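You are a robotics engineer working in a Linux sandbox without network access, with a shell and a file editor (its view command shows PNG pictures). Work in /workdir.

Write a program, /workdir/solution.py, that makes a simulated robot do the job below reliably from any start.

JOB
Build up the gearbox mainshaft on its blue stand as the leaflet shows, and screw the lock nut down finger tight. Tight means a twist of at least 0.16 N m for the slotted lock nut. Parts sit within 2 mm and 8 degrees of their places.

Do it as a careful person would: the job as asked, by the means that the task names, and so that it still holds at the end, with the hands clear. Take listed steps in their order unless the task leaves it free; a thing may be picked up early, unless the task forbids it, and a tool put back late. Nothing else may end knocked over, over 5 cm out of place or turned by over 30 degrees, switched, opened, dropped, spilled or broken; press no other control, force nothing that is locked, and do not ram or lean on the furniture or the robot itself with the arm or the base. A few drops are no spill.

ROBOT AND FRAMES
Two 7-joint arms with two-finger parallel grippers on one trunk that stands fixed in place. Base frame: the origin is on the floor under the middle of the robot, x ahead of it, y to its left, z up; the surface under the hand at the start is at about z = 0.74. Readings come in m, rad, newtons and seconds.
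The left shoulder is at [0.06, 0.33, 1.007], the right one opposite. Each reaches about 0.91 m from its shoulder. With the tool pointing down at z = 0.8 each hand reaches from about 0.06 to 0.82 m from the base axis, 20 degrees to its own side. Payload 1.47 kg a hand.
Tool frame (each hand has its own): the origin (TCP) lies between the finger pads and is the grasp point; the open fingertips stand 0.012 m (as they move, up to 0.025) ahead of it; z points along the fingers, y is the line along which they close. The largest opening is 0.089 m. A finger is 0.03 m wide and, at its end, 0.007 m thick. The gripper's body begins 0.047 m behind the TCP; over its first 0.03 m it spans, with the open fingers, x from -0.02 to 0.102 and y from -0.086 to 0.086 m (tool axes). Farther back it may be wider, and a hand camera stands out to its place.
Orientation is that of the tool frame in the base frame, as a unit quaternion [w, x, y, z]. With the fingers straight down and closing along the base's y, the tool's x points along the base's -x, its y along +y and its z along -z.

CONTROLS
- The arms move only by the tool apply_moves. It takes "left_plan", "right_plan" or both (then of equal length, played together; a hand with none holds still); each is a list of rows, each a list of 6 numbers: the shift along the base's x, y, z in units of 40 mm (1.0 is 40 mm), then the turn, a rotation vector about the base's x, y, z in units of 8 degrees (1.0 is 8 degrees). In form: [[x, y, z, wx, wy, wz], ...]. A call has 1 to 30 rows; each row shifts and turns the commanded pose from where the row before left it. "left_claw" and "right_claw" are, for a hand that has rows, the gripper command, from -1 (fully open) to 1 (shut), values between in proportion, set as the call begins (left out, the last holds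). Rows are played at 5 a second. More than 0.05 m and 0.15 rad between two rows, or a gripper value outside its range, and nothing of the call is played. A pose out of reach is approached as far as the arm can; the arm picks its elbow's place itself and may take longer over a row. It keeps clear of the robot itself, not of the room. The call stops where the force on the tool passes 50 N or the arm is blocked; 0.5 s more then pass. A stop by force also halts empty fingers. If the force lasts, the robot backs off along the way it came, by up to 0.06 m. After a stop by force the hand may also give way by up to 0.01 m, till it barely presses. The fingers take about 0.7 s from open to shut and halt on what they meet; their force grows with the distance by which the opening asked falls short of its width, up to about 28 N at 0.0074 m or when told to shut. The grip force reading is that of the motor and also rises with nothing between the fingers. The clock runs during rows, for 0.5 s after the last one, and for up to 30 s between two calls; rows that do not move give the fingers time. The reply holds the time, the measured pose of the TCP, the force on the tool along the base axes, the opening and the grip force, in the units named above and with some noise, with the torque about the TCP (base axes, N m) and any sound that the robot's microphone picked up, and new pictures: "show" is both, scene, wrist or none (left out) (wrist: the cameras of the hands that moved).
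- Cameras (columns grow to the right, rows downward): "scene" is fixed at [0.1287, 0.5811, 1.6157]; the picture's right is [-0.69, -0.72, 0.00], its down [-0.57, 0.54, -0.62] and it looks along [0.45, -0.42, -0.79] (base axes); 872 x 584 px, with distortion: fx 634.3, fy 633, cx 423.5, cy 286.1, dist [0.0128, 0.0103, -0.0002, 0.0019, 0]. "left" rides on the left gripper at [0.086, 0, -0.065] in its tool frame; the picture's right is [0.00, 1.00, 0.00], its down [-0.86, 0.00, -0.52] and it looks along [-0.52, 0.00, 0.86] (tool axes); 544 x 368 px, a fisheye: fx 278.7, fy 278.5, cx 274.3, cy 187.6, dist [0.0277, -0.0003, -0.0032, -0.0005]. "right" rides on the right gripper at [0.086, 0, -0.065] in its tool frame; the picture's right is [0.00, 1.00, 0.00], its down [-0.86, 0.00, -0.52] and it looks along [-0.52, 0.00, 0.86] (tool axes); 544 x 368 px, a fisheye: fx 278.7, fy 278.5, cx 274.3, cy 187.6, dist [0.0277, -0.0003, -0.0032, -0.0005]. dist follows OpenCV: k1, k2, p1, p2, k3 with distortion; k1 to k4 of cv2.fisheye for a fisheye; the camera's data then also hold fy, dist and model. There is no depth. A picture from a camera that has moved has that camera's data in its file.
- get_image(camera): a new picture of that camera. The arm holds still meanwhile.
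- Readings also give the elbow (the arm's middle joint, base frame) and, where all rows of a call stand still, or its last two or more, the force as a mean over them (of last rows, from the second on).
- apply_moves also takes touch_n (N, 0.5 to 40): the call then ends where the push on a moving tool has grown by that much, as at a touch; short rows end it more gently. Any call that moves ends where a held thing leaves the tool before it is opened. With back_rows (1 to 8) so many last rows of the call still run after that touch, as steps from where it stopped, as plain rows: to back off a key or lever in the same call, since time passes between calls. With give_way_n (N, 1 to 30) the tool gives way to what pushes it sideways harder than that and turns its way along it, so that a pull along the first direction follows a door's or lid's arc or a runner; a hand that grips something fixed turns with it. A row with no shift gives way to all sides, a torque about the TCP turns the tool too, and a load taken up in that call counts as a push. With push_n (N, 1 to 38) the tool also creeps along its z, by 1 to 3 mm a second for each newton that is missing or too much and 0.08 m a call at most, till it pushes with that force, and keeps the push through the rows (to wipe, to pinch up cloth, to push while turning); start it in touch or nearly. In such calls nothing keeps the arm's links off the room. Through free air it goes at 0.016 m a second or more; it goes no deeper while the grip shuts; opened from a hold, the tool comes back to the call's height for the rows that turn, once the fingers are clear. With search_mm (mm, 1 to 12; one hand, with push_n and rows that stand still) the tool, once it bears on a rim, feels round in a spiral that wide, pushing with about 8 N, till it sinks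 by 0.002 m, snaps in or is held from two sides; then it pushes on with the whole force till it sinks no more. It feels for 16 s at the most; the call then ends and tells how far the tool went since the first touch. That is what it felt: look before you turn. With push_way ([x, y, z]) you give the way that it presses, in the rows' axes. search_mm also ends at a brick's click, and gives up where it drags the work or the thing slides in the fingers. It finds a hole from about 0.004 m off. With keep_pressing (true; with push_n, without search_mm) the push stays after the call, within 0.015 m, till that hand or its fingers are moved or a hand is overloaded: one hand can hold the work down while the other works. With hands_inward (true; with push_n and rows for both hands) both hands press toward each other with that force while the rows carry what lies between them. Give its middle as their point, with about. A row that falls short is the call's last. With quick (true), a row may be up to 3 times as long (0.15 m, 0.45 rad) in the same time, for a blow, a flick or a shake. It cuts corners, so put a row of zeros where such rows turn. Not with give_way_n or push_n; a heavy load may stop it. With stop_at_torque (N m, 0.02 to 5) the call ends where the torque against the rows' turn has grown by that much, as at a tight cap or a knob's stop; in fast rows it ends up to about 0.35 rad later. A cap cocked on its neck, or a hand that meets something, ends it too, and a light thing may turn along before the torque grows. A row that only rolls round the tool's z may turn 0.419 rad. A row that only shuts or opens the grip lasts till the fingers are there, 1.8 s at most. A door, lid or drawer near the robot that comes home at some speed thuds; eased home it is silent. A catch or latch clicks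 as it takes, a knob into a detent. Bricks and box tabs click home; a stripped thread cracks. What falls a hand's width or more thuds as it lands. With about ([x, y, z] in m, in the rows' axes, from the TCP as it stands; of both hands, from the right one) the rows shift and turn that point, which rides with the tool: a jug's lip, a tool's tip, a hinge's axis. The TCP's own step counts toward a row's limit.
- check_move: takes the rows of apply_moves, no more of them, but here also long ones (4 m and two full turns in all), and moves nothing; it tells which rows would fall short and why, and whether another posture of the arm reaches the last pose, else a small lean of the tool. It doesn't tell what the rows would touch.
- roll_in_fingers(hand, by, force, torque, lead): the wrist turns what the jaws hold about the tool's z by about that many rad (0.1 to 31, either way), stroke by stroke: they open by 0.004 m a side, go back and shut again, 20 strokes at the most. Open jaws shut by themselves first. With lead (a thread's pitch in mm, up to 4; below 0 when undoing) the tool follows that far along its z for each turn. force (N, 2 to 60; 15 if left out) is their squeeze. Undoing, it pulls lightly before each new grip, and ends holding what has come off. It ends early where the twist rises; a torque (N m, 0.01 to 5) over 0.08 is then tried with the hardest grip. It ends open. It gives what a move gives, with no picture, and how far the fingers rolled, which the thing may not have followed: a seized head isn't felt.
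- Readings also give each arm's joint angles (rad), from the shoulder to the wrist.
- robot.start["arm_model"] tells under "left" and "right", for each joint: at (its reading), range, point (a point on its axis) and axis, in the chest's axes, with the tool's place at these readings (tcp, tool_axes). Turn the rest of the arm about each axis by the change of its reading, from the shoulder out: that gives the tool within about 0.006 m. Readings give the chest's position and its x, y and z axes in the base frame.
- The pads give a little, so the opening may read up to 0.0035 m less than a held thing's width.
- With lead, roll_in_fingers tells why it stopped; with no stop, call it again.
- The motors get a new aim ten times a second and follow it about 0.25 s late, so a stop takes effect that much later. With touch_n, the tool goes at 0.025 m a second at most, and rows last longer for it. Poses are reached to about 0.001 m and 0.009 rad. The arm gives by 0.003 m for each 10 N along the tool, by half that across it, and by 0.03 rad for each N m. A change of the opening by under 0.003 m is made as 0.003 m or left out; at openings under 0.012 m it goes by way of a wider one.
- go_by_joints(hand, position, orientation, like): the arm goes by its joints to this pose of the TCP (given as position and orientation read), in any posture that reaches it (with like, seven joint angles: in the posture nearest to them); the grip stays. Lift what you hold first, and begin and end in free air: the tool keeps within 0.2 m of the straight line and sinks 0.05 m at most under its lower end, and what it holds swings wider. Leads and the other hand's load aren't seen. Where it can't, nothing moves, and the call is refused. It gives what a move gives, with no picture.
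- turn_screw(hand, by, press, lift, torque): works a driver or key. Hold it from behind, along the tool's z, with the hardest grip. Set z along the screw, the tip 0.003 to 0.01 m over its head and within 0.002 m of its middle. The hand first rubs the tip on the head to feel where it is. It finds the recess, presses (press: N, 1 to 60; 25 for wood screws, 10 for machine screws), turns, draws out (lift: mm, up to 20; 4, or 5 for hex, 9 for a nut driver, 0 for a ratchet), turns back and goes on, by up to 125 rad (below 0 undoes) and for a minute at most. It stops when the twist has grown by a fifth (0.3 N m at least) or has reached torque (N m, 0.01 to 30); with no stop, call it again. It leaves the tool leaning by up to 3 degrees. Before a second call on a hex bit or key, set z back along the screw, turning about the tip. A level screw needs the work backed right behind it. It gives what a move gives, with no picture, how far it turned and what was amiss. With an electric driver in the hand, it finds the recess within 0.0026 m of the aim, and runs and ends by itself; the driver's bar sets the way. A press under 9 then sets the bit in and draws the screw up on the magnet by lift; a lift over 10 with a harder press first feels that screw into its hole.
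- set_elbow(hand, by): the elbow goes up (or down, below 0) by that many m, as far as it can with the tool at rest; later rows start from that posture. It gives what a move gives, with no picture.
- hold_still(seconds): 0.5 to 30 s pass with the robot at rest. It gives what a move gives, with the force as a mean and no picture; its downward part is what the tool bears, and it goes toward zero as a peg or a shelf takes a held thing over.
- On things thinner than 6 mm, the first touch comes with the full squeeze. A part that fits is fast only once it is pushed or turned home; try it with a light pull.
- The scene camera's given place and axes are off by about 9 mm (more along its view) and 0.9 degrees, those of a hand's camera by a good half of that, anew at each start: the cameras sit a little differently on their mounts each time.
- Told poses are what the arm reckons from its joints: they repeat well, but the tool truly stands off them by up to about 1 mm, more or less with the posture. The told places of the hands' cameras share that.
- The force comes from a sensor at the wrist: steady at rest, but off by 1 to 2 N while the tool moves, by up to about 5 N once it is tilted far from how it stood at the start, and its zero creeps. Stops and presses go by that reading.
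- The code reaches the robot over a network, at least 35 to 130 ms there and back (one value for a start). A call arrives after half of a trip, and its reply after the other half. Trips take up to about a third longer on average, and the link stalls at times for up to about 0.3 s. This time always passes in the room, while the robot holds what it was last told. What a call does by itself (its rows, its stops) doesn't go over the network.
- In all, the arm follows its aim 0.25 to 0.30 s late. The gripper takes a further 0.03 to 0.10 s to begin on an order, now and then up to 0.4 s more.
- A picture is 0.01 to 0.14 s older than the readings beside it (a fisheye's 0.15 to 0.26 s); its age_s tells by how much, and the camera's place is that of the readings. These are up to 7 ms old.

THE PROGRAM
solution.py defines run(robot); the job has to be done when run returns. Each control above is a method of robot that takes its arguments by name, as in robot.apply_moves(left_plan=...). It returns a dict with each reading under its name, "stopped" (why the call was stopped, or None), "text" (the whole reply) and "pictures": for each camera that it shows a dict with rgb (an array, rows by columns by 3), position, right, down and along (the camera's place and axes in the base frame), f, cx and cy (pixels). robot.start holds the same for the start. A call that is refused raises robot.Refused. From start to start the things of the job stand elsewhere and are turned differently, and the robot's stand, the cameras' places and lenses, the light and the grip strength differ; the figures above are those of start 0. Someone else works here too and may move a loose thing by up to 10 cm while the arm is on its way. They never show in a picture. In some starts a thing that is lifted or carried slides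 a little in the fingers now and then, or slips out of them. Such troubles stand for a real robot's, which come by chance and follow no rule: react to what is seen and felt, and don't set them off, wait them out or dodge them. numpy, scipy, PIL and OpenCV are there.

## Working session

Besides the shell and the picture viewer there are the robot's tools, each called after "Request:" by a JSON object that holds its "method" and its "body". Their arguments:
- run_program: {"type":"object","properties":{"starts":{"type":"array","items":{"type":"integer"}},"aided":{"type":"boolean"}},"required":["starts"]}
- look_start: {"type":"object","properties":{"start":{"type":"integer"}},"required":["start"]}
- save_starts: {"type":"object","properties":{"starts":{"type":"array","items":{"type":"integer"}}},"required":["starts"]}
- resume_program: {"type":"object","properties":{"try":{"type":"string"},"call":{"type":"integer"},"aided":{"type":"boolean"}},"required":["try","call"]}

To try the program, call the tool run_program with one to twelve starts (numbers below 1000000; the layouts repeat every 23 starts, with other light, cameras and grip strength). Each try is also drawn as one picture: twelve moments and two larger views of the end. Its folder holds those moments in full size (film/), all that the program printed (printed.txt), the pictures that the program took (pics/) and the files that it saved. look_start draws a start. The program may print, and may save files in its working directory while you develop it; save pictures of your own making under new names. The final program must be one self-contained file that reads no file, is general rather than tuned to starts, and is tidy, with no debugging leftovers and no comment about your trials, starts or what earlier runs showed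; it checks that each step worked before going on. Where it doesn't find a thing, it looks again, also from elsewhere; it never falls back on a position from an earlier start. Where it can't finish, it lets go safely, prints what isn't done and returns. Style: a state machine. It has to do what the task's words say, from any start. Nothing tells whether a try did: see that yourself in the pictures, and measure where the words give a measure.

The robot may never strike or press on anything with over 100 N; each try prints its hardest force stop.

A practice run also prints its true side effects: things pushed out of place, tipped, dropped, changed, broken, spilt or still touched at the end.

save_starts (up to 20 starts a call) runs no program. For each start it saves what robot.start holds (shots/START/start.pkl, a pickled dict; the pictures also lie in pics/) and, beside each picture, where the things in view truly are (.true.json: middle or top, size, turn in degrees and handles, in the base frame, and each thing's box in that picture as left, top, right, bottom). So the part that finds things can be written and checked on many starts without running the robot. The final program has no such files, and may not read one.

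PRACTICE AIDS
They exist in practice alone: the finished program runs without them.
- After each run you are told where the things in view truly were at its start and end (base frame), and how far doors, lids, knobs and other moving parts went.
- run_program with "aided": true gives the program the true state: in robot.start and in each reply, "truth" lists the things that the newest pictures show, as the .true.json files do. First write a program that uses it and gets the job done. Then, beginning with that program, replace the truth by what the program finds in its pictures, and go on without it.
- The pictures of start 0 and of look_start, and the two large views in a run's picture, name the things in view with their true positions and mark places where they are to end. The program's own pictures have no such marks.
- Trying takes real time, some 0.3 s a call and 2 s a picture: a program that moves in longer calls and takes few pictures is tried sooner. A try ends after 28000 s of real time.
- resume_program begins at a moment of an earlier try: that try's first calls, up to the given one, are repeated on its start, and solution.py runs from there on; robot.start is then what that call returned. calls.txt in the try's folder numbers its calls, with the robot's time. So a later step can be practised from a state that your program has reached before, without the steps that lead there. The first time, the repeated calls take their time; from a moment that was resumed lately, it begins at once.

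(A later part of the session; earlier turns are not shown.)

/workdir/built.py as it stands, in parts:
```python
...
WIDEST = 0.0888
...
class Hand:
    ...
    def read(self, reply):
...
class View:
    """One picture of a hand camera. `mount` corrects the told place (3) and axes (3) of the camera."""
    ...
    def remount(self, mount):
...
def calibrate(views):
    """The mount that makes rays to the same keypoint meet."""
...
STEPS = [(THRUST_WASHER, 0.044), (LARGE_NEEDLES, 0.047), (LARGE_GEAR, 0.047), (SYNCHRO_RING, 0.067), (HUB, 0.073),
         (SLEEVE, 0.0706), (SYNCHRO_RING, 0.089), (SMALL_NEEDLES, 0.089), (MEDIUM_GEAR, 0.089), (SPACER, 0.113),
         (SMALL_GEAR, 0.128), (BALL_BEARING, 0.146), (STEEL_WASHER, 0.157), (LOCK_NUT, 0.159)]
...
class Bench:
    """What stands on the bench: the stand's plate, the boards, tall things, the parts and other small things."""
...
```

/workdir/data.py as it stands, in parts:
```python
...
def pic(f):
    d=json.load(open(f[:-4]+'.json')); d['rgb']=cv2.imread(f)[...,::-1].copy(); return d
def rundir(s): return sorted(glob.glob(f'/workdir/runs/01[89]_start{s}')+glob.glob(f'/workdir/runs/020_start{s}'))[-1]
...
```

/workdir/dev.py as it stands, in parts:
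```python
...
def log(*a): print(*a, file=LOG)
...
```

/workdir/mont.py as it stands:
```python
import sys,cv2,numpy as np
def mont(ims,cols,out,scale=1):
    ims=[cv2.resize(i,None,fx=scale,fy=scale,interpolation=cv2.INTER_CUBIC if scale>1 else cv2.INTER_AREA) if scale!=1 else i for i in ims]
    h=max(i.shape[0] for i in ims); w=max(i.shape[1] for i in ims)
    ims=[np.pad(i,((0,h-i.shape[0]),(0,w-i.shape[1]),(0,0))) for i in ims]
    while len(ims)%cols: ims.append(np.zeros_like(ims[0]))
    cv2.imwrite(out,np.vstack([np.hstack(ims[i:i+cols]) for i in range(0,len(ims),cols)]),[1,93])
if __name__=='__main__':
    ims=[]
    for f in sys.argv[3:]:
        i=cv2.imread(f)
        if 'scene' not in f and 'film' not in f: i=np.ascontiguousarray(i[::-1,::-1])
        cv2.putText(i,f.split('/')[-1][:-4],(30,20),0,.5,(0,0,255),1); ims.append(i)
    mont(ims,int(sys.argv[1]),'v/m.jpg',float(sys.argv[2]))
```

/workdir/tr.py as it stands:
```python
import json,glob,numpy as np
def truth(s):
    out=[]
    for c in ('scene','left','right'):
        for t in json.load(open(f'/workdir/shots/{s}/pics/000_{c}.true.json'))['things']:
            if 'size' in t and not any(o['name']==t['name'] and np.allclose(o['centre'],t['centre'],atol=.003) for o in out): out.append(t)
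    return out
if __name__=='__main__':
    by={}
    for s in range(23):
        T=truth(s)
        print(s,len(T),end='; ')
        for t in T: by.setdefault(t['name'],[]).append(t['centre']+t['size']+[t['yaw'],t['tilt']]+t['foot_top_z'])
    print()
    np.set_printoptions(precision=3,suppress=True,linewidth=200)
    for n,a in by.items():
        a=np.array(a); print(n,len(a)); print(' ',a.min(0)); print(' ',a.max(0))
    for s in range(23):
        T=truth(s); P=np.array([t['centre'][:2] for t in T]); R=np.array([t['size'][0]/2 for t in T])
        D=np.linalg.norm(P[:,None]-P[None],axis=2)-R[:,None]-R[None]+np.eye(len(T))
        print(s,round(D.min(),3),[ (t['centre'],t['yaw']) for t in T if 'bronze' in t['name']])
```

```bash
cd /workdir; sed -i 's/if not x.startswith((.left_., .right_., .chest.))/if not x.startswith(("left_", "right_", "chest", "left j", "right j"))/' dev.py; cat > lg.sh <<'E'
#!/bin/bash
# lg.sh run pattern lines
awk -v p="$2" 'index($0,p){f=1} f' /workdir/runs/$1/log.txt | sed -E 's/ +(left|right) joints allow.*//; s/stopped in row [0-9]+ \((left|right) hand\): //; s/the force on the tool changed by as much as was asked.*/TOUCH/; s/\{.d.: //; s/, 0.0, 0.0, 0.0\]/]/; s/l apply_ //' | cut -c1-${4:-260} | head -${3:-60}
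E
chmod +x lg.sh; ./lg.sh 020_start0 '#734 ' 110 330 | grep -v "'n': 1} -> " 
```

```text
   before  [-0.0134  0.      0.0212] [ 0.7667 -0.     -0.6421]
  #737 t=948.5 l hold_s {'seconds': 0.5} -> p=[0.6417 0.1853 0.9669] w=0.0396 F=[ 0.1 -0.5 -0.6] 
  #738 image left (pic 69)
   in hand ball bearing at [0.6396 0.1781 0.943 ] tilt 0.2 score 0.33 | err [-0.4  0.1  0. ] true tilt 0 yaw 88.0 held [-0.0135  0.0007  0.021 ] [ 0.7666  0.0002 -0.6421]
  #743 t=953.4 {'touch_n': 6, 'd': [0.0, 0.0, -39.1], 'n': 8} -> p=[0.6424 0.1845 0.944 ] w=0.0396 F=[ 0.7 -0.7  0.1] TOUCH
  #744 t=970.5 {'push_n': 8, 'search_mm': 3, 'push_way': [0, 0, -1], 'd': [0.0, 0.0, 0.0], 'n': 3} -> p=[0.6416 0.1871 0.9416] w=0.0391 F=[-0.8 -0.6  0.6] it sank and bears again, or is held from two sides; the commanded pose is now the measured one
  #745 t=971.5 {'touch_n': 6, 'd': [0.0, 0.0, -27.9], 'n': 6} -> p=[0.6415 0.187  0.9415] w=0.0391 F=[ 0.3 -1.2  0.2] TOUCH
  #746 t=988.1 {'push_n': 8, 'search_mm': 3, 'push_way': [0, 0, -1], 'd': [0.0, 0.0, 0.0], 'n': 3} -> p=[0.6426 0.1865 0.9402] w=0.0391 F=[ 0.4 -1.1  0.1] it sank and bears again, or is held from two sides; the commanded pose is now the measured one
   foot over seat 24.7
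== check step 11 ball bearing attempts 1 t=989 cpu=50 real=1162
  #748 t=990.0 [0.0, 0.0, 19.5], 'n': 2} -> p=[0.6425 0.1869 0.9595] w=0.0556 F=[ 0.2 -0.6 -0.5]
  #749 t=991.4 [0.5, 6.3, -2.6, -11.1, 3.1, 3.9], 'n': 4} -> p=[0.6433 0.1926 0.9577] w=0.0556 F=[ 0.2 -1.1  0. ]
  #754 t=996.5 {'touch_n': 8, 'd': [0.5, -0.3, -39.3, -0.2, 0.0, -0.1], 'n': 8} -> p=[0.6432 0.1935 0.9478] w=0.0204 F=[ 0.5 -1.1  0.5] TOUCH
== reseat step 11 ball bearing attempts 2 t=996 cpu=50 real=1167
  #757 t=999.5 [-0.6, -5.1, 0.9, 6.0, -1.3, -0.0], 'n': 2} -> p=[0.6427 0.1898 0.9546] w=0.0516 F=[ 0.5 -0.8 -0.2]
  #761 t=1002.9 {'touch_n': 5, 'd': [-0.4, -0.1, -14.4, 0.1, 0.1, -0.1], 'n': 3} -> p=[0.6421 0.1876 0.9395] w=0.0516 F=[ 0.3 -0.8  0. ]
  #763 t=1004.9 {'touch_n': 15, 'd': [0.0, 0.0, 3.0], 'n': 2} -> p=[0.6425 0.1882 0.9395] w=0.0396 F=[ 1.7 -1.  -7.6]
   before  [-0.0133  0.      0.0212] [ 0.8461  0.     -0.5331]
  #764 t=1006.1 l hold_s {'seconds': 0.5} -> p=[0.6425 0.1881 0.9395] w=0.0396 F=[  0.6   0.  -11.3] 
  #765 image left (pic 70)
   in hand ball bearing at [0.6401 0.1777 0.9163] tilt 0.3 score 0.37 | err [ 0.1  0.7 -0.7] true tilt 3 yaw 86.0 held [-0.0139  0.0005  0.0214] [ 0.846   0.0002 -0.5332]
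  #767 t=1008.2 {'touch_n': 6, 'd': [0.0, 0.0, -26.4], 'n': 6} -> p=[0.6423 0.1882 0.9396] w=0.0396 F=[-1.3  1.  -0.7] TOUCH
  #768 t=1025.6 {'push_n': 8, 'search_mm': 3, 'push_way': [0, 0, -1], 'd': [0.0, 0.0, 0.0], 'n': 3} -> p=[0.6417 0.189  0.9378] w=0.0396 F=[4.6 0.5 8.2]
  #769 t=1026.7 {'touch_n': 6, 'd': [0.0, 0.0, -24.9], 'n': 5} -> p=[0.6417 0.189  0.9376] w=0.0396 F=[-1.5  0.8 -0.3] TOUCH
  #770 t=1043.8 {'push_n': 8, 'search_mm': 3, 'push_way': [0, 0, -1], 'd': [0.0, 0.0, 0.0], 'n': 3} -> p=[0.6426 0.1895 0.9358] w=0.0391 F=[-3.9 -4.3  4.6]
   foot over seat 21.2
== check step 11 ball bearing attempts 2 t=1046 cpu=50 real=1229
  #772 t=1046.6 [0.0, 0.0, 21.6], 'n': 2} -> p=[0.6434 0.1958 0.9526] w=0.0548 F=[ 0.4 -0.6 -0.3]
  #773 t=1047.6 [-0.4, -2.6, 4.3, -3.6, 1.9, 0.0], 'n': 2} -> p=[0.643  0.192  0.9566] w=0.0548 F=[ 0.5 -1.4 -0.5]
  #778 t=1052.4 {'touch_n': 8, 'd': [-0.5, 0.5, -39.2, -0.2, 0.1, 0.2], 'n': 8} -> p=[0.643  0.1934 0.9455] w=0.0208 F=[ 0.4 -0.9  0.4] TOUCH
== reseat step 11 ball bearing attempts 3 t=1052 cpu=50 real=1234
  #781 t=1055.7 [-0.3, -5.0, 0.7, 6.0, -1.4, 0.1], 'n': 2} -> p=[0.6425 0.1886 0.9521] w=0.0516 F=[ 0.3 -1.  -0.1]
  #785 t=1059.4 {'touch_n': 5, 'd': [-0.3, -0.2, -15.3, -0.1, 0.1, -0.1], 'n': 4} -> p=[0.6421 0.188  0.9365] w=0.0516 F=[ 0.1 -0.9 -0.2]
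  #787 t=1061.8 {'touch_n': 15, 'd': [0.0, 0.0, 3.0], 'n': 2} -> p=[0.6424 0.1884 0.9369] w=0.0396 F=[ 1.9 -1.1 -7.7]
   before  [-0.0131  0.      0.0212] [ 0.8481  0.     -0.5298]
  #788 t=1062.9 l hold_s {'seconds': 0.5} -> p=[0.6424 0.1884 0.937 ] w=0.0396 F=[  0.9   0.1 -11. ] 
  #789 image left (pic 71)
   in hand ball bearing at [0.6396 0.1781 0.9159] tilt 0.2 score 0.36 | err [-0.4  1.1  0.9] true tilt 3 yaw 87.0 held [-0.0122  0.0009  0.0202] [ 0.8482 -0.0001 -0.5297]
  #791 t=1065.0 {'touch_n': 6, 'd': [0.0, 0.0, -25.9], 'n': 6} -> p=[0.6425 0.1883 0.937 ] w=0.0396 F=[-1.5  1.  -0.1] TOUCH
  #792 t=1069.9 {'push_n': 8, 'search_mm': 3, 'push_way': [0, 0, -1], 'd': [0.0, 0.0, 0.0], 'n': 3} -> p=[0.6419 0.1887 0.9367] w=0.0396 F=[-0.2  1.  -0.1] it sank and bears again, or is held from two sides; the commanded pose is now the measured one
   foot over seat 23.8
== check step 11 ball bearing attempts 3 t=1071 cpu=50 real=1252
  #794 t=1071.9 [0.0, 0.0, 21.4], 'n': 2} -> p=[0.6417 0.1885 0.9579] w=0.0556 F=[ 0.6 -0.9 -0.2]
  #795 t=1072.8 [1.3, 4.7, -1.0, -5.0, 2.7, 1.6], 'n': 2} -> p=[0.6432 0.1942 0.9573] w=0.0556 F=[ 0.9 -1.2 -0.3]
  #800 t=1077.9 {'touch_n': 8, 'd': [-0.2, -0.4, -39.8, 0.1, -0.1, 0.5], 'n': 8} -> p=[0.644  0.1935 0.9455] w=0.0208 F=[ 0.3 -0.7  0.8] TOUCH
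== reseat step 11 ball bearing attempts 4 t=1078 cpu=50 real=1257
  #803 t=1080.7 [-0.7, -5.5, 1.1, 5.8, -1.0, 0.1], 'n': 2} -> p=[0.6426 0.1878 0.9524] w=0.0516 F=[ 0.6 -0.9 -0.2]
  #807 t=1084.2 {'touch_n': 5, 'd': [0.3, 0.3, -14.7, 0.2, -0.1, 0.2], 'n': 3} -> p=[0.6423 0.1879 0.9375] w=0.0516 F=[ 0.5 -0.8 -0.2]
  #809 t=1086.6 {'touch_n': 15, 'd': [0.0, 0.0, 3.0], 'n': 2} -> p=[0.6421 0.188  0.9375] w=0.0396 F=[ 2.  -1.  -7.6]
   before  [-0.0136  0.      0.0211] [ 0.847  -0.     -0.5316]
  #810 t=1087.7 l hold_s {'seconds': 0.5} -> p=[0.6421 0.188  0.9375] w=0.0396 F=[  1.2   0.1 -11.2] 
  #811 image left (pic 72)
   in hand ball bearing at [0.6394 0.178  0.916 ] tilt 0.2 score 0.37 | err [-0.6  1.   2. ] true tilt 3 yaw 86.0 held [-0.0127  0.0009  0.0202] [ 0.847  -0.     -0.5316]
  #813 t=1089.8 {'touch_n': 6, 'd': [0.0, 0.0, -26.0], 'n': 6} -> p=[0.6423 0.1879 0.9376] w=0.0396 F=[-2.  1. -1.] TOUCH
  #814 t=1107.1 {'push_n': 8, 'search_mm': 3, 'push_way': [0, 0, -1], 'd': [0.0, 0.0, 0.0], 'n': 3} -> p=[0.6407 0.1885 0.9364] w=0.0391 F=[17.4  1.9  4.5]
   foot over seat 23.1
== check step 11 ball bearing attempts 4 t=1109 cpu=50 real=1292
  #816 t=1109.9 [0.0, 0.0, 21.6], 'n': 2} -> p=[0.6312 0.1839 0.9476] w=0.0548 F=[ 0.5 -0.7 -0.4]
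  #817 t=1111.1 [11.8, 9.3, 9.3, -4.7, 1.2, 2.3], 'n': 2} -> p=[0.6431 0.1933 0.9569] w=0.0548 F=[ 0.4 -0.8 -0.3]
  #821 t=1115.4 {'touch_n': 8, 'd': [0.5, 0.4, -40.0, -0.3, -0.0, 0.1], 'n': 8} -> p=[0.6442 0.1935 0.9442] w=0.0208 F=[ 0.4 -0.6  0.5] TOUCH
== reseat step 11 ball bearing attempts 5 t=1115 cpu=50 real=1296
```

```bash
cd /workdir; ls runs/020_start0/pics | tail -12; python3 - <<'E'
import cv2,glob
from mont import mont
fs=sorted(glob.glob('runs/020_start0/pics/*left.png'))
sel=[fs[14],fs[15],fs[63],fs[-4],fs[-2],fs[-1]]
mont([cv2.resize(cv2.imread(f)[::-1,::-1][60:260,172:372].copy(),None,fx=2.2,fy=2.2,interpolation=cv2.INTER_CUBIC) for f in sel],3,'v/m.jpg')
E
```

```text
790_left.json
790_left.png
818_left.json
818_left.png
843_left.json
843_left.png
866_left.json
866_left.png
887_left.json
887_left.png
912_left.json
912_left.png
```

View /workdir/v/m.jpg

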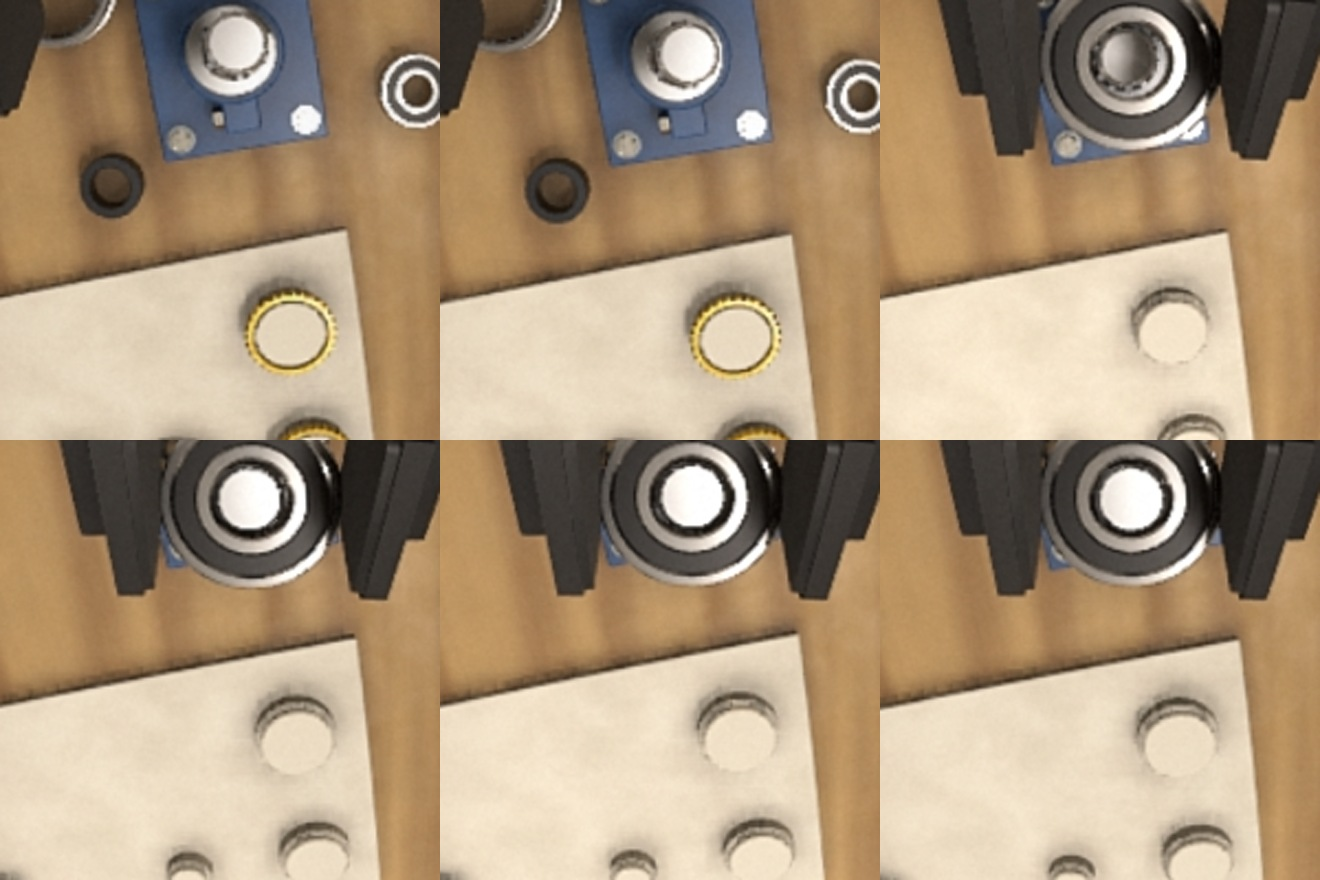

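```bash
cd /workdir; ./lg.sh 020_start1 'in hand grooved sleeve' 52 200; ./lg.sh 020_start0 'in hand grooved sleeve' 16 200;
```

```text
   in hand grooved sleeve at [0.6379 0.1256 0.9464] tilt 0.4 score 0.22 | err [-1.1 -1.4 -0.6] true tilt 2 yaw 18.0 held [-0.0113  0.0004  0.0176] [ 0.7611  0.0068 -0.6486]
  #332 t=451.0 [0.7, 0.5, -13.4, 0.3, 0.3, -0.1], 'n': 1} -> p=[0.6398 0.1315 0.9542] w=0.0596 F=[-0.2 -0.4 -1.2]
  #333 t=451.9 [0.3, 0.6, -1.2, 0.4, 0.3, -0.2], 'n': 1} -> p=[0.6406 0.132  0.9523] w=0.0596 F=[ 0.1 -0.3 -1.4]
  #334 t=452.7 [-0.5, 0.1, 0.7, -0.0, -0.1, -0.1], 'n': 1} -> p=[0.6406 0.1321 0.9527] w=0.0596 F=[-0.2 -0.4 -1.2]
  #335 t=453.7 [-0.5, -0.0, 0.3, -0.0, -0.1, -0.1], 'n': 1} -> p=[0.64   0.1326 0.9539] w=0.0596 F=[ 0.4 -0.4 -1.1]
  #336 t=458.6 {'touch_n': 6, 'd': [0.0, 0.0, -114.8], 'n': 23} -> p=[0.6395 0.1319 0.8556] w=0.0596 F=[ 0.6 -0.4 -0.6] TOUCH
  #337 t=460.4 [0.2, 0.3, 1.5, 0.0, -0.1, 4.4], 'n': 2} -> p=[0.6404 0.1319 0.8576] w=0.0596 F=[-0.2 -0.5 -1.6]
  #338 t=461.6 {'touch_n': 6, 'd': [0.0, 0.0, -18.5], 'n': 4} -> p=[0.6411 0.1317 0.8554] w=0.0591 F=[ 0.2 -0.3 -1.3] TOUCH
  #339 t=463.2 [-1.8, 0.6, 1.7, 0.0, -0.2, 3.6], 'n': 1} -> p=[0.6384 0.1328 0.8574] w=0.0591 F=[ 0.1 -0.3 -0.7]
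  #340 t=464.4 {'touch_n': 6, 'd': [0.0, 0.0, -18.3], 'n': 4} -> p=[0.6385 0.1328 0.8558] w=0.0591 F=[ 2.  -1.8  0.1] TOUCH
  #341 t=465.4 [0.4, -0.5, 1.3, -0.1, 0.6, 4.2], 'n': 2} -> p=[0.6387 0.1328 0.857 ] w=0.0591 F=[ 1.2 -1.7 -1.5]
  #342 t=466.5 {'touch_n': 6, 'd': [0.0, 0.0, -17.9], 'n': 4} -> p=[0.6392 0.1334 0.8557] w=0.0591 F=[ 0.8 -0.3 -0.8] TOUCH
  #343 t=467.4 [-0.8, -1.1, 1.4, -0.1, -0.4, 3.9], 'n': 1} -> p=[0.6378 0.1322 0.8567] w=0.0591 F=[ 0.1 -0.2 -1.1]
  #344 t=468.6 {'touch_n': 6, 'd': [0.0, 0.0, -17.6], 'n': 4} -> p=[0.6392 0.1322 0.8536] w=0.0591 F=[ 3.3 -0.8 -0.3] TOUCH
  #345 t=469.7 [-1.2, 0.1, 3.5, 0.2, 0.3, 4.0], 'n': 2} -> p=[0.6381 0.132  0.8558] w=0.0591 F=[ 4.5 -1.2 -2.7]
  #346 t=470.9 {'touch_n': 6, 'd': [0.0, 0.0, -16.7], 'n': 4} -> p=[0.6382 0.132  0.8553] w=0.0591 F=[ 0.7 -0.2  0.4] TOUCH
  #347 t=471.9 [-0.6, 0.2, 1.8, 0.0, -0.2, 4.2], 'n': 2} -> p=[0.6361 0.1316 0.8578] w=0.0591 F=[ 2.  -0.8 -0.1]
  #348 t=473.1 {'touch_n': 6, 'd': [0.0, 0.0, -18.7], 'n': 4} -> p=[0.6374 0.1323 0.8553] w=0.0591 F=[ 4.4 -1.7 -0.2] TOUCH
  #349 t=473.9 [-0.2, -0.1, 1.8, 0.2, 0.2, 3.7], 'n': 1} -> p=[0.6369 0.1321 0.8569] w=0.0591 F=[ 4.8 -1.8 -0.8]
  #350 t=475.1 {'touch_n': 6, 'd': [0.0, 0.0, -17.8], 'n': 4} -> p=[0.6372 0.1322 0.8554] w=0.0591 F=[ 4.2 -1.6  0. ] TOUCH
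  #351 t=476.2 [-0.5, -0.1, 1.7, -0.0, -0.0, 4.3], 'n': 2} -> p=[0.6363 0.1322 0.8576] w=0.0591 F=[ 1.9 -1.   1.7]
  #352 t=477.4 {'touch_n': 6, 'd': [0.0, 0.0, -18.5], 'n': 4} -> p=[0.637  0.1321 0.8549] w=0.0591 F=[ 4.3 -1.2  0.3] TOUCH
  #353 t=478.2 [-0.7, -0.2, 2.2, -0.2, 0.2, 4.0], 'n': 1} -> p=[0.6368 0.1317 0.8557] w=0.0591 F=[ 5.5 -1.6 -2.2]
  #354 t=479.4 {'touch_n': 6, 'd': [0.0, 0.0, -16.6], 'n': 4} -> p=[0.6368 0.1317 0.8552] w=0.0591 F=[ 3.8 -1.1  0.7] TOUCH
  #355 t=480.4 [-0.9, 0.1, 1.9, 0.3, -0.2, 4.0], 'n': 2} -> p=[0.6337 0.1315 0.8578] w=0.0591 F=[ 1.  -0.7  1.9]
  #356 t=481.5 {'touch_n': 6, 'd': [0.0, 0.0, -18.7], 'n': 4} -> p=[0.6332 0.1322 0.8576] w=0.0591 F=[-0.1 -0.1  1.4] TOUCH
  #357 t=482.4 [2.4, -0.6, -0.5, -0.3, -0.2, 3.9], 'n': 1} -> p=[0.636  0.1312 0.8568] w=0.0591 F=[-0.1 -0.1 -1.3]
  #358 t=483.5 {'touch_n': 6, 'd': [0.0, 0.0, -17.7], 'n': 4} -> p=[0.6367 0.1311 0.8552] w=0.0591 F=[ 0.2 -0.3 -0.2] TOUCH
  #359 t=484.6 [-1.5, 0.3, 1.9, -0.0, -0.3, 4.0], 'n': 2} -> p=[0.6342 0.1318 0.8577] w=0.0591 F=[ 0.6  0.1 -0.8]
  #360 t=485.8 {'touch_n': 6, 'd': [0.0, 0.0, -18.6], 'n': 4} -> p=[0.6355 0.1311 0.8551] w=0.0591 F=[ 1.3 -0.7 -0.7] TOUCH
  #361 t=486.8 [-0.7, 0.0, 2.0, 0.4, 0.1, 4.1], 'n': 2} -> p=[0.6333 0.1315 0.8573] w=0.0591 F=[ 0.7 -0.3  1.5]
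  #362 t=487.9 {'touch_n': 6, 'd': [0.0, 0.0, -18.2], 'n': 4} -> p=[0.6343 0.1313 0.8568] w=0.0591 F=[ 1.7  0.  -0.4] TOUCH
  #363 t=488.7 [0.2, -0.5, 0.3, -0.1, -0.0, 3.9], 'n': 1} -> p=[0.6337 0.1305 0.8574] w=0.0591 F=[ 0.3 -0.2 -1.3]
  #364 t=489.8 {'touch_n': 6, 'd': [0.0, 0.0, -18.3], 'n': 4} -> p=[0.6351 0.131  0.855 ] w=0.0591 F=[ 0.5  0.  -0.5] TOUCH
  #365 t=490.7 [-0.9, -0.4, 2.1, -0.2, 0.3, 4.0], 'n': 1} -> p=[0.6335 0.1299 0.8575] w=0.0591 F=[ 0.4 -0.2 -1.3]
  #366 t=491.9 {'touch_n': 6, 'd': [0.0, 0.0, -18.4], 'n': 4} -> p=[0.6346 0.1302 0.8555] w=0.0591 F=[ 2.8 -0.5 -0.7] TOUCH
  #367 t=492.9 [-0.7, 0.0, 1.6, 0.1, 0.3, 4.1], 'n': 2} -> p=[0.6322 0.1305 0.8576] w=0.0591 F=[0.6 0.2 0.3]
  #368 t=494.0 {'touch_n': 6, 'd': [0.0, 0.0, -18.5], 'n': 4} -> p=[0.6325 0.1303 0.8577] w=0.0591 F=[ 0.  -0.1  0.8] TOUCH
   foot over seat 16.6
  #369 t=495.1 {'left_claw': -0.6914414414414414, 'd': [0.0, 0.0, 0.0], 'n': 1} -> p=[0.6324 0.1303 0.8575] w=0.0756 F=[ 0.  -0.4  0. ]
== check step 5 grooved sleeve attempts 0 t=495 cpu=34 real=624
  #370 t=496.2 [0.0, 0.0, 42.6], 'n': 3} -> p=[0.6323 0.1304 0.8996] w=0.0756 F=[-0.5  0.2 -0.8]
  #371 t=500.3 [8.4, 8.6, -2.1, -14.5, -6.4, -63.5], 'n': 17} -> p=[0.6409 0.1385 0.8988] w=0.0756 F=[-0.4 -0.7 -0.2]
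  #372 t=501.1 [-0.2, 0.5, -1.3, 0.2, -0.0, 0.4], 'n': 1} -> p=[0.6411 0.1393 0.8972] w=0.0756 F=[-0.2 -0.2 -0.2]
  #373 t=502.0 [-0.4, -0.3, 0.3, 0.2, -0.1, -0.1], 'n': 1} -> p=[0.6406 0.139  0.8971] w=0.0756 F=[ 0.4  0.  -0.1]
  #374 t=502.8 [0.1, 0.0, 0.4, -0.5, -0.1, -0.1], 'n': 1} -> p=[0.6406 0.1391 0.8973] w=0.0756 F=[-0.3 -0.3 -0.3]
  #375 t=504.0 {'left_claw': -0.22747747747747749, 'd': [0.0, 0.0, 0.0], 'n': 1} -> p=[0.6407 0.1391 0.8977] w=0.0549 F=[-0.2 -0.2 -0.2]
  #376 t=506.6 {'touch_n': 8, 'd': [0.0, -0.1, -48.1, 0.1, -0.2, -0.1], 'n': 10} -> p=[0.6409 0.1386 0.8523] w=0.0549 F=[-1.   0.2  4.6]
!! check: it is not on the shaft
== recover step 5 grooved sleeve attempts 1 t=507 cpu=34 real=633
  #377 t=508.0 {'left_claw': -0.5067567567567568, 'd': [0.0, 0.0, 0.0], 'n': 1} -> p=[0.6414 0.1385 0.8528] w=0.0664 F=[ 1.2 -1.2  1.7]
  #378 t=509.6 [0.0, 0.0, 120.8], 'n': 5} -> p=[0.6402 0.139  0.9705] w=0.0664 F=[-0.7 -0.4 -0.7]
   in hand grooved sleeve at [0.6404 0.1789 0.9458] tilt 15.8 score 0.21 | err [ 0.4  2.9 -1.2] true tilt 0 yaw 113.0 held [-0.0128  0.0005  0.0146] [ 0.9124  0.0029 -0.4093]
  #356 t=470.7 [0.8, 3.7, -14.3, -15.5, 2.9, -0.2], 'n': 4} -> p=[0.6422 0.1848 0.9506] w=0.0600 F=[ 0.3 -1.7 -1.1]
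  #357 t=471.4 [0.0, 0.7, 0.1, -0.3, 0.1, 0.4], 'n': 1} -> p=[0.6419 0.1859 0.9513] w=0.0600 F=[ 0.4 -1.2 -1. ]
  #358 t=472.2 [0.3, -0.4, -0.6, -0.3, 0.1, -0.3], 'n': 1} -> p=[0.6425 0.1851 0.9498] w=0.0600 F=[ 0.2 -1.2 -1.1]
  #359 t=473.0 [-0.3, 0.4, 0.9, 0.5, 0.1, -0.2], 'n': 1} -> p=[0.6417 0.1858 0.9505] w=0.0600 F=[ 0.1 -1.2 -1. ]
  #360 t=477.5 {'touch_n': 6, 'd': [0.0, 0.0, -113.7], 'n': 23} -> p=[0.6427 0.1856 0.8621] w=0.0595 F=[ 0.2 -1.3 -0.3] TOUCH
  #361 t=481.0 {'push_n': 8, 'search_mm': 3, 'push_way': [0, 0, -1], 'd': [0.0, 0.0, 0.0], 'n': 3} -> p=[0.6424 0.1865 0.8507] w=0.0595 F=[ 0.  -0.8  0.2] it sank and bears again, or is held from two 
  #362 t=482.1 {'touch_n': 6, 'd': [0.0, 0.0, -13.8], 'n': 3} -> p=[0.6424 0.1866 0.8504] w=0.0595 F=[ 0.8 -0.8  0.1] TOUCH
   foot over seat 11.5
  #363 t=483.0 {'left_claw': -0.7004504504504503, 'd': [0.0, 0.0, 0.0], 'n': 1} -> p=[0.6423 0.1866 0.8504] w=0.0751 F=[ 0.2 -1.  -0.1]
== check step 5 grooved sleeve attempts 0 t=483 cpu=36 real=554
  #364 t=484.4 [0.0, 0.0, 39.8], 'n': 3} -> p=[0.6423 0.1872 0.8899] w=0.0751 F=[ 0.2 -1.3  0. ]
  #365 t=485.2 [0.3, 3.2, 0.5, 0.8, -0.3, 0.5], 'n': 1} -> p=[0.6426 0.19   0.8911] w=0.0751 F=[ 0.1 -1.7  0. ]
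  #366 t=486.0 [-0.0, 0.4, -0.7, 0.2, -0.1, 0.2], 'n': 1} -> p=[0.6433 0.1906 0.8897] w=0.0751 F=[ 0.3 -1.3  0. ]
  #367 t=486.8 [-0.7, -0.2, 0.7, 0.2, -0.0, 0.2], 'n': 1} -> p=[0.6425 0.1897 0.8906] w=0.0751 F=[ 0.1 -1.1 -0.1]
  #368 t=487.5 [0.1, 0.7, -0.2, -0.2, 0.3, -0.3], 'n': 1} -> p=[0.6429 0.1911 0.8906] w=0.0751 F=[ 0.2 -1.1  0.2]
```

```bash
cd /workdir; ./lg.sh 020_start0 'in hand small gear' 80 150 | awk '/== locate/{exit} 1' | grep -v "'n': 1} -> "; ./lg.sh 020_start0 'in hand splined hub' 80 150 | awk '/== locate/{exit} 1' | grep -v "'n': 1} -> "; python3 - <<'E'
import cv2,glob
from mont import mont
fs=sorted(glob.glob('runs/020_start1/pics/*left.png'))
print(len(fs))
import re
L=open('runs/020_start1/log.txt').read()
k=int(re.findall(r'pic (\d+)',L[:L.index('in hand grooved sleeve')])[-1])
sel=[fs[k],fs[k+4],fs[k+8],fs[k+14]]
mont([cv2.imread(f)[::-1,::-1].copy() for f in sel],2,'v/m.jpg',1.2)
E
```

```text
   in hand small gear at [0.6396 0.1783 0.9455] tilt 0.1 score 0.28 | err [-0.4  0.3  0.5] true tilt 0 yaw 49.0 held [-0.0108  0.0006  0.0178] [ 0.767
  #589 t=760.8 {'touch_n': 6, 'd': [0.0, 0.0, -55.5], 'n': 12} -> p=[0.6419 0.1834 0.9136] w=0.0468 F=[-2.3 -1.3  0.6] TOUCH
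  #590 t=761.8 [-0.3, 0.8, 1.5, 0.2, -0.2, 4.1], 'n': 2} -> p=[0.6412 0.1839 0.9142] w=0.0468 F=[-1.8 -2.7 -1.8]
  #591 t=762.8 {'touch_n': 6, 'd': [0.0, 0.0, -19.5], 'n': 4} -> p=[0.6413 0.1836 0.9129] w=0.0468 F=[-2.1 -1.9 -0.7] TOUCH
  #593 t=764.7 {'touch_n': 6, 'd': [0.0, 0.0, -19.8], 'n': 4} -> p=[0.6407 0.1838 0.9125] w=0.0468 F=[-1.9 -2.  -2. ] TOUCH
  #594 t=765.6 [0.0, 0.5, 2.6, 0.1, -0.1, 4.5], 'n': 2} -> p=[0.6402 0.1838 0.9146] w=0.0468 F=[-2.6 -4.  -2.2]
  #595 t=766.7 {'touch_n': 6, 'd': [0.0, 0.0, -19.9], 'n': 4} -> p=[0.6405 0.1838 0.9132] w=0.0468 F=[-0.2 -1.3 -1.5] TOUCH
  #596 t=767.7 [-0.3, 0.5, 1.9, -0.1, 0.1, 4.0], 'n': 2} -> p=[0.6401 0.1838 0.9149] w=0.0468 F=[-0.8 -2.3 -2.2]
  #597 t=768.9 {'touch_n': 6, 'd': [0.0, 0.0, -20.2], 'n': 5} -> p=[0.6398 0.1837 0.9127] w=0.0468 F=[-0.3 -1.2 -0.6] TOUCH
  #598 t=769.8 [-0.0, 0.6, 2.4, 0.2, -0.1, 4.2], 'n': 2} -> p=[0.6396 0.1836 0.9141] w=0.0468 F=[-0.1 -3.3 -2.7]
  #599 t=770.9 {'touch_n': 6, 'd': [0.0, 0.0, -19.4], 'n': 4} -> p=[0.6396 0.1837 0.9136] w=0.0468 F=[-2.3 -1.7  0.2] TOUCH
  #601 t=772.8 {'touch_n': 6, 'd': [0.0, 0.0, -20.0], 'n': 4} -> p=[0.6393 0.1837 0.9138] w=0.0468 F=[-2.  -2.3  0. ] TOUCH
  #602 t=773.7 [-0.5, 0.5, 1.3, 0.1, -0.1, 4.3], 'n': 2} -> p=[0.6385 0.1838 0.9142] w=0.0468 F=[-0.9 -4.2 -1.4]
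  #603 t=774.8 {'touch_n': 6, 'd': [0.0, 0.0, -19.5], 'n': 4} -> p=[0.6385 0.1837 0.9141] w=0.0468 F=[-2.6 -2.5  0.5] TOUCH
  #605 t=776.6 {'touch_n': 6, 'd': [0.0, 0.0, -19.9], 'n': 4} -> p=[0.6381 0.1836 0.9146] w=0.0468 F=[-1.4 -4.2  0.2] TOUCH
  #606 t=777.6 [-0.2, 0.3, 0.5, -0.1, -0.2, 4.1], 'n': 2} -> p=[0.6376 0.1832 0.9143] w=0.0468 F=[-2.8 -5.1 -1. ]
  #607 t=778.6 {'touch_n': 6, 'd': [0.0, 0.0, -19.6], 'n': 4} -> p=[0.6376 0.1832 0.9143] w=0.0468 F=[-0.2 -1.8 -0.6] TOUCH
  #609 t=780.4 {'touch_n': 6, 'd': [0.0, 0.0, -19.6], 'n': 4} -> p=[0.6374 0.1831 0.9143] w=0.0468 F=[-0.6 -1.5 -1. ] TOUCH
  #611 t=782.3 {'touch_n': 6, 'd': [0.0, 0.0, -19.9], 'n': 4} -> p=[0.637  0.183  0.9143] w=0.0468 F=[-2.3 -2.7 -0.2] TOUCH
  #612 t=783.2 [-0.3, 0.3, 0.8, -0.2, -0.0, 4.1], 'n': 2} -> p=[0.6365 0.183  0.9144] w=0.0468 F=[-0.6 -4.1 -2. ]
  #613 t=784.3 {'touch_n': 6, 'd': [0.0, 0.0, -19.7], 'n': 4} -> p=[0.6365 0.183  0.9143] w=0.0468 F=[-2.3 -2.6  0.6] TOUCH
  #614 t=785.3 [-0.2, 0.0, 0.8, 0.2, 0.1, 4.2], 'n': 2} -> p=[0.6362 0.1826 0.9142] w=0.0468 F=[-1.3 -3.8 -1.2]
  #615 t=786.4 {'touch_n': 6, 'd': [0.0, 0.0, -19.5], 'n': 4} -> p=[0.6362 0.1826 0.9142] w=0.0468 F=[-1.7 -2.7  0.4] TOUCH
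  #617 t=788.2 {'touch_n': 6, 'd': [0.0, 0.0, -19.4], 'n': 4} -> p=[0.6359 0.1824 0.9139] w=0.0468 F=[-0.1 -3.7 -0.1] TOUCH
  #618 t=789.2 [-0.3, 0.0, 1.2, 0.4, 0.1, 4.3], 'n': 2} -> p=[0.6355 0.1817 0.914 ] w=0.0468 F=[-0.3 -5.3 -1.4]
  #619 t=790.3 {'touch_n': 6, 'd': [0.0, 0.0, -19.2], 'n': 4} -> p=[0.6353 0.182  0.9134] w=0.0468 F=[ 0.1 -3.3 -0.6] TOUCH
  #620 t=791.3 [-0.0, 0.1, 1.7, -0.2, -0.0, 4.2], 'n': 2} -> p=[0.635  0.1817 0.9136] w=0.0468 F=[ 0.1 -5.7 -2.8]
  #621 t=792.4 {'touch_n': 6, 'd': [0.0, 0.0, -18.9], 'n': 4} -> p=[0.6352 0.1813 0.9124] w=0.0468 F=[-0.5 -1.8  0.1] TOUCH
   foot over seat 15.7
== check step 10 small gear attempts 0 t=793 cpu=45 real=932
  #623 t=794.5 [0.0, 0.0, 41.5], 'n': 3} -> p=[0.6355 0.1811 0.9532] w=0.0631 F=[ 0.7 -0.9 -0.2]
  #624 t=798.6 [7.5, 12.1, -2.4, -13.6, -5.3, -63.6], 'n': 17} -> p=[0.6426 0.1936 0.952 ] w=0.0631 F=[ 0.4 -1.   0. ]
  #629 t=805.2 {'touch_n': 8, 'd': [0.7, 0.3, -44.8, -0.3, -0.1, 0.1], 'n': 9} -> p=[0.6434 0.1932 0.9108] w=0.0232 F=[ 0.1 -0.7  0.5] TOUCH
  #630 t=806.4 [0.0, 0.0, 65.1], 'n': 3} -> p=[0.643  0.1934 0.9755] w=0.0232 F=[ 0.2 -0.9 -0.2]
   in hand splined hub at [0.6398 0.1788 0.9435] tilt 0.2 score 0.25 | err [-0.2  0.8 -0.5] true tilt 0 yaw 127.0 held [-0.013   0.0004  0.0184] [ 0.7
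  #282 t=387.9 {'touch_n': 6, 'd': [0.0, 0.0, -112.2], 'n': 23} -> p=[0.6412 0.1832 0.8564] w=0.0499 F=[-0.4 -0.5 -0.1] TOUCH
  #283 t=388.8 [0.1, -0.0, 1.5, 0.4, -0.2, 4.1], 'n': 2} -> p=[0.6407 0.1833 0.8571] w=0.0499 F=[-0.2 -2.  -1.5]
  #284 t=389.9 {'touch_n': 6, 'd': [0.0, 0.0, -16.3], 'n': 4} -> p=[0.6407 0.1833 0.8569] w=0.0499 F=[-0.5 -1.8 -0.5] TOUCH
  #285 t=390.9 [0.2, -0.1, 1.0, 0.0, 0.1, 4.1], 'n': 2} -> p=[0.6406 0.1833 0.8574] w=0.0499 F=[-3.5 -0.8 -0.5]
  #286 t=392.0 {'touch_n': 6, 'd': [0.0, 0.0, -16.6], 'n': 4} -> p=[0.6405 0.1833 0.8574] w=0.0499 F=[-0.5 -1.1 -0.1] TOUCH
  #288 t=393.8 {'touch_n': 6, 'd': [0.0, 0.0, -17.0], 'n': 4} -> p=[0.64   0.1831 0.8578] w=0.0499 F=[-3.9 -0.7  0.8] TOUCH
  #289 t=394.8 [0.1, 0.2, 0.1, -0.1, 0.0, 4.1], 'n': 2} -> p=[0.6396 0.1829 0.8579] w=0.0499 F=[-6.1 -0.8  1.8]
  #290 t=395.9 {'touch_n': 6, 'd': [0.0, 0.0, -17.1], 'n': 4} -> p=[0.6396 0.183  0.8579] w=0.0499 F=[-4.2 -1.   0.9] TOUCH
  #291 t=396.8 [0.1, 0.2, 0.0, -0.2, -0.1, 4.1], 'n': 2} -> p=[0.6395 0.1832 0.8577] w=0.0499 F=[-6.3 -1.3  2.2]
  #292 t=397.9 {'touch_n': 6, 'd': [0.0, 0.0, -16.9], 'n': 4} -> p=[0.6395 0.1832 0.8576] w=0.0499 F=[-5.1 -0.7  1.2] TOUCH
  #293 t=398.9 [-0.2, -0.0, 0.3, 0.1, -0.2, 4.1], 'n': 2} -> p=[0.6391 0.1832 0.8576] w=0.0499 F=[-5.4 -1.2  1.1]
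  #294 t=400.0 {'touch_n': 6, 'd': [0.0, 0.0, -16.8], 'n': 4} -> p=[0.6391 0.1832 0.8576] w=0.0499 F=[-3.9 -1.1  0.9] TOUCH
  #296 t=401.9 {'touch_n': 6, 'd': [0.0, 0.0, -17.0], 'n': 4} -> p=[0.6385 0.1832 0.8578] w=0.0499 F=[-4.9 -0.8  1.4] TOUCH
  #297 t=402.8 [0.0, -0.2, 0.1, -0.0, -0.2, 4.0], 'n': 2} -> p=[0.638  0.183  0.8578] w=0.0499 F=[-8.7 -0.8  3.5]
  #298 t=403.9 {'touch_n': 6, 'd': [0.0, 0.0, -17.0], 'n': 4} -> p=[0.638  0.183  0.8578] w=0.0499 F=[-4.2 -1.1  1.6] TOUCH
  #299 t=405.0 [0.2, -0.1, 0.1, 0.1, -0.0, 4.0], 'n': 2} -> p=[0.6378 0.1825 0.8576] w=0.0499 F=[-8.6 -0.5  3.7]
  #300 t=406.1 {'touch_n': 6, 'd': [0.0, 0.0, -16.8], 'n': 4} -> p=[0.6377 0.1825 0.8576] w=0.0499 F=[-0.6 -1.3  0.4] TOUCH
  #301 t=407.0 [0.1, 0.2, 0.3, 0.0, 0.1, 4.2], 'n': 2} -> p=[0.6373 0.1825 0.8572] w=0.0499 F=[-1.1 -2.5 -2.2]
  #302 t=408.0 {'touch_n': 6, 'd': [0.0, 0.0, -16.4], 'n': 4} -> p=[0.6374 0.1825 0.8569] w=0.0499 F=[-1.1 -1.8 -1. ] TOUCH
  #304 t=410.0 {'touch_n': 6, 'd': [0.0, 0.0, -16.1], 'n': 4} -> p=[0.6371 0.1822 0.8564] w=0.0499 F=[-2.9 -2.2  0.1] TOUCH
  #306 t=411.8 {'touch_n': 6, 'd': [0.0, 0.0, -15.6], 'n': 4} -> p=[0.6369 0.1821 0.8559] w=0.0499 F=[-2.7 -2.5 -1.7] TOUCH
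  #307 t=412.8 [-0.1, -0.0, 2.0, 0.1, -0.5, 4.3], 'n': 2} -> p=[0.6363 0.1817 0.8565] w=0.0499 F=[-3.8 -2.3 -3.1]
  #308 t=413.9 {'touch_n': 6, 'd': [0.0, 0.0, -15.7], 'n': 4} -> p=[0.6364 0.1818 0.8556] w=0.0499 F=[-2.8 -2.2 -0.4] TOUCH
  #310 t=415.6 {'touch_n': 6, 'd': [0.0, 0.0, -14.4], 'n': 3} -> p=[0.6363 0.1815 0.8552] w=0.0499 F=[-3.8 -2.4  0.3] TOUCH
  #311 t=416.9 [-0.1, 0.0, 2.7, 0.3, 0.2, 4.7], 'n': 2} -> p=[0.6372 0.1798 0.855 ] w=0.0496 F=[-2.3 -5.5 -4.5]
  #312 t=418.0 {'touch_n': 6, 'd': [0.0, 0.0, -14.2], 'n': 3} -> p=[0.6372 0.1798 0.8549] w=0.0496 F=[-0.7 -1.9 -1.2] TOUCH
  #314 t=420.0 {'touch_n': 6, 'd': [0.0, 0.0, -14.6], 'n': 3} -> p=[0.6376 0.179  0.8554] w=0.0496 F=[ 2.3 -2.4 -1. ] TOUCH
   foot over seat 12.6
== check step 4 splined hub attempts 0 t=421 cpu=34 real=468
  #316 t=422.1 [0.0, 0.0, 39.5], 'n': 3} -> p=[0.636  0.1815 0.8946] w=0.0660 F=[ 0.4 -1.2 -0.2]
  #317 t=426.1 [7.0, 11.5, -2.9, -14.2, -5.6, -63.5], 'n': 17} -> p=[0.6434 0.1935 0.8913] w=0.0660 F=[ 0.1 -1.5  0.4]
  #322 t=432.3 {'touch_n': 8, 'd': [0.2, -0.8, -43.2, 0.1, 0.5, -0.2], 'n': 9} -> p=[0.643  0.1925 0.8537] w=0.0293 F=[ 0.  -1.3  0.4] TOUCH
  #323 t=433.9 [0.0, 0.0, 122.1], 'n': 5} -> p=[0.6425 0.1927 0.9751] w=0.0276 F=[ 0.  -1.4 -0.2]
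127
```

View /workdir/v/m.jpg

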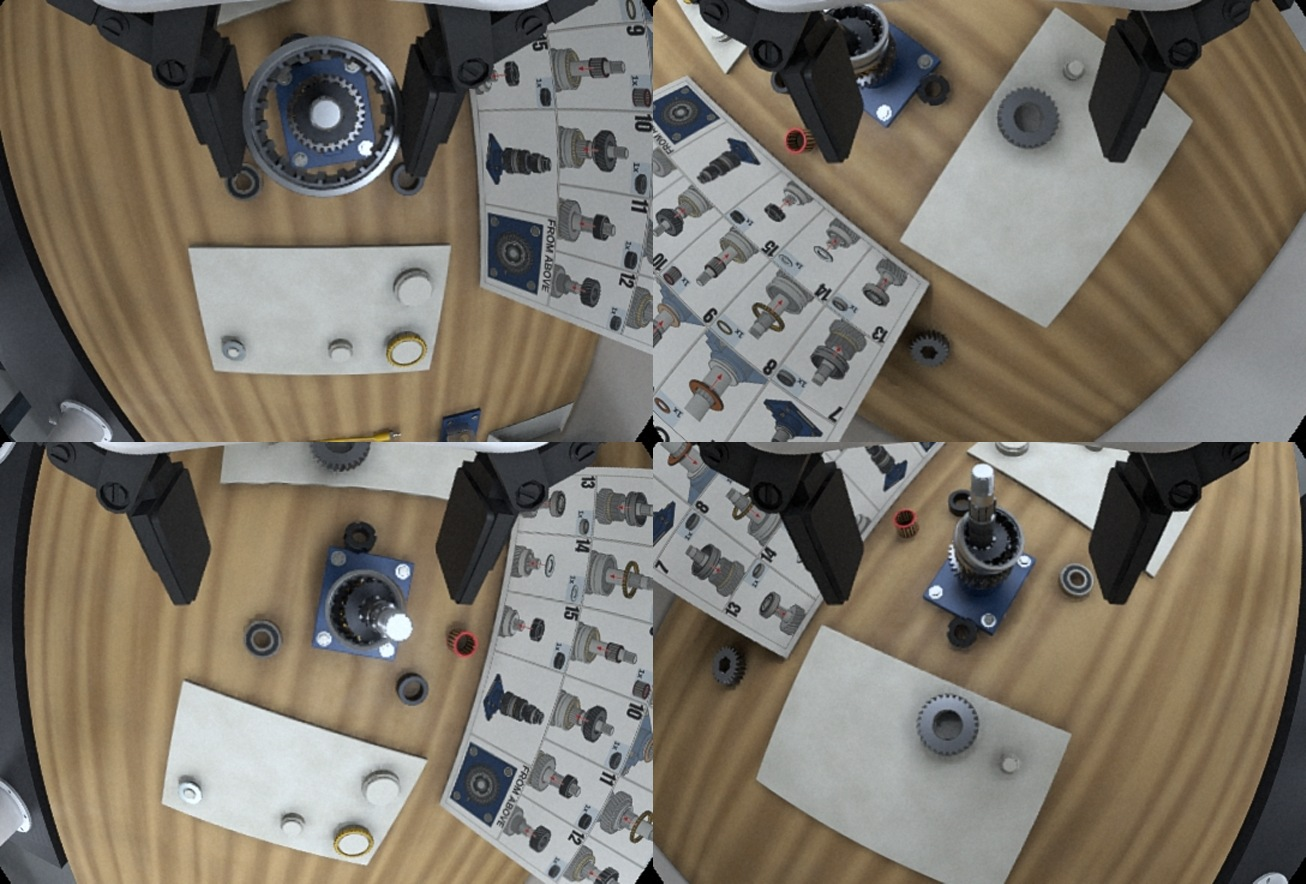

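```bash
cd /workdir; cat > t18.py <<'E'
import resource
from built import *
def rss(t): print(t,resource.getrusage(resource.RUSAGE_SELF).ru_maxrss//1024)
rss('import')
from data import *
d=rundir(3); fs=sorted(glob.glob(d+'/pics/*left.png'))[1:14]
vs=[View(pic(f),np.zeros(6),WIDEST) for f in fs]; rss('views')
m=calibrate(vs); rss('cal')
for v in vs: v.remount(m)
B=Bench(vs,[k for k,_ in STEPS],[]); rss('bench')
E
OMP_NUM_THREADS=1 python3 t18.py; free -m; cat runs/020_start0/calls.txt | head -5; tail -2 runs/020_start0/calls.txt
```

```text
import 100
views 119
cal 304
bench 304
               total        used        free      shared  buff/cache   available
Mem:            3984         342        3521          13         343        3642
Swap:              0           0           0
1 3.9 s go_by_joints
2 4.7 s apply_moves
3 8.2 s go_by_joints
4 11.7 s go_by_joints
5 12.7 s hold_still
869 1204.4 s apply_moves
870 1207.2 s go_by_joints
```

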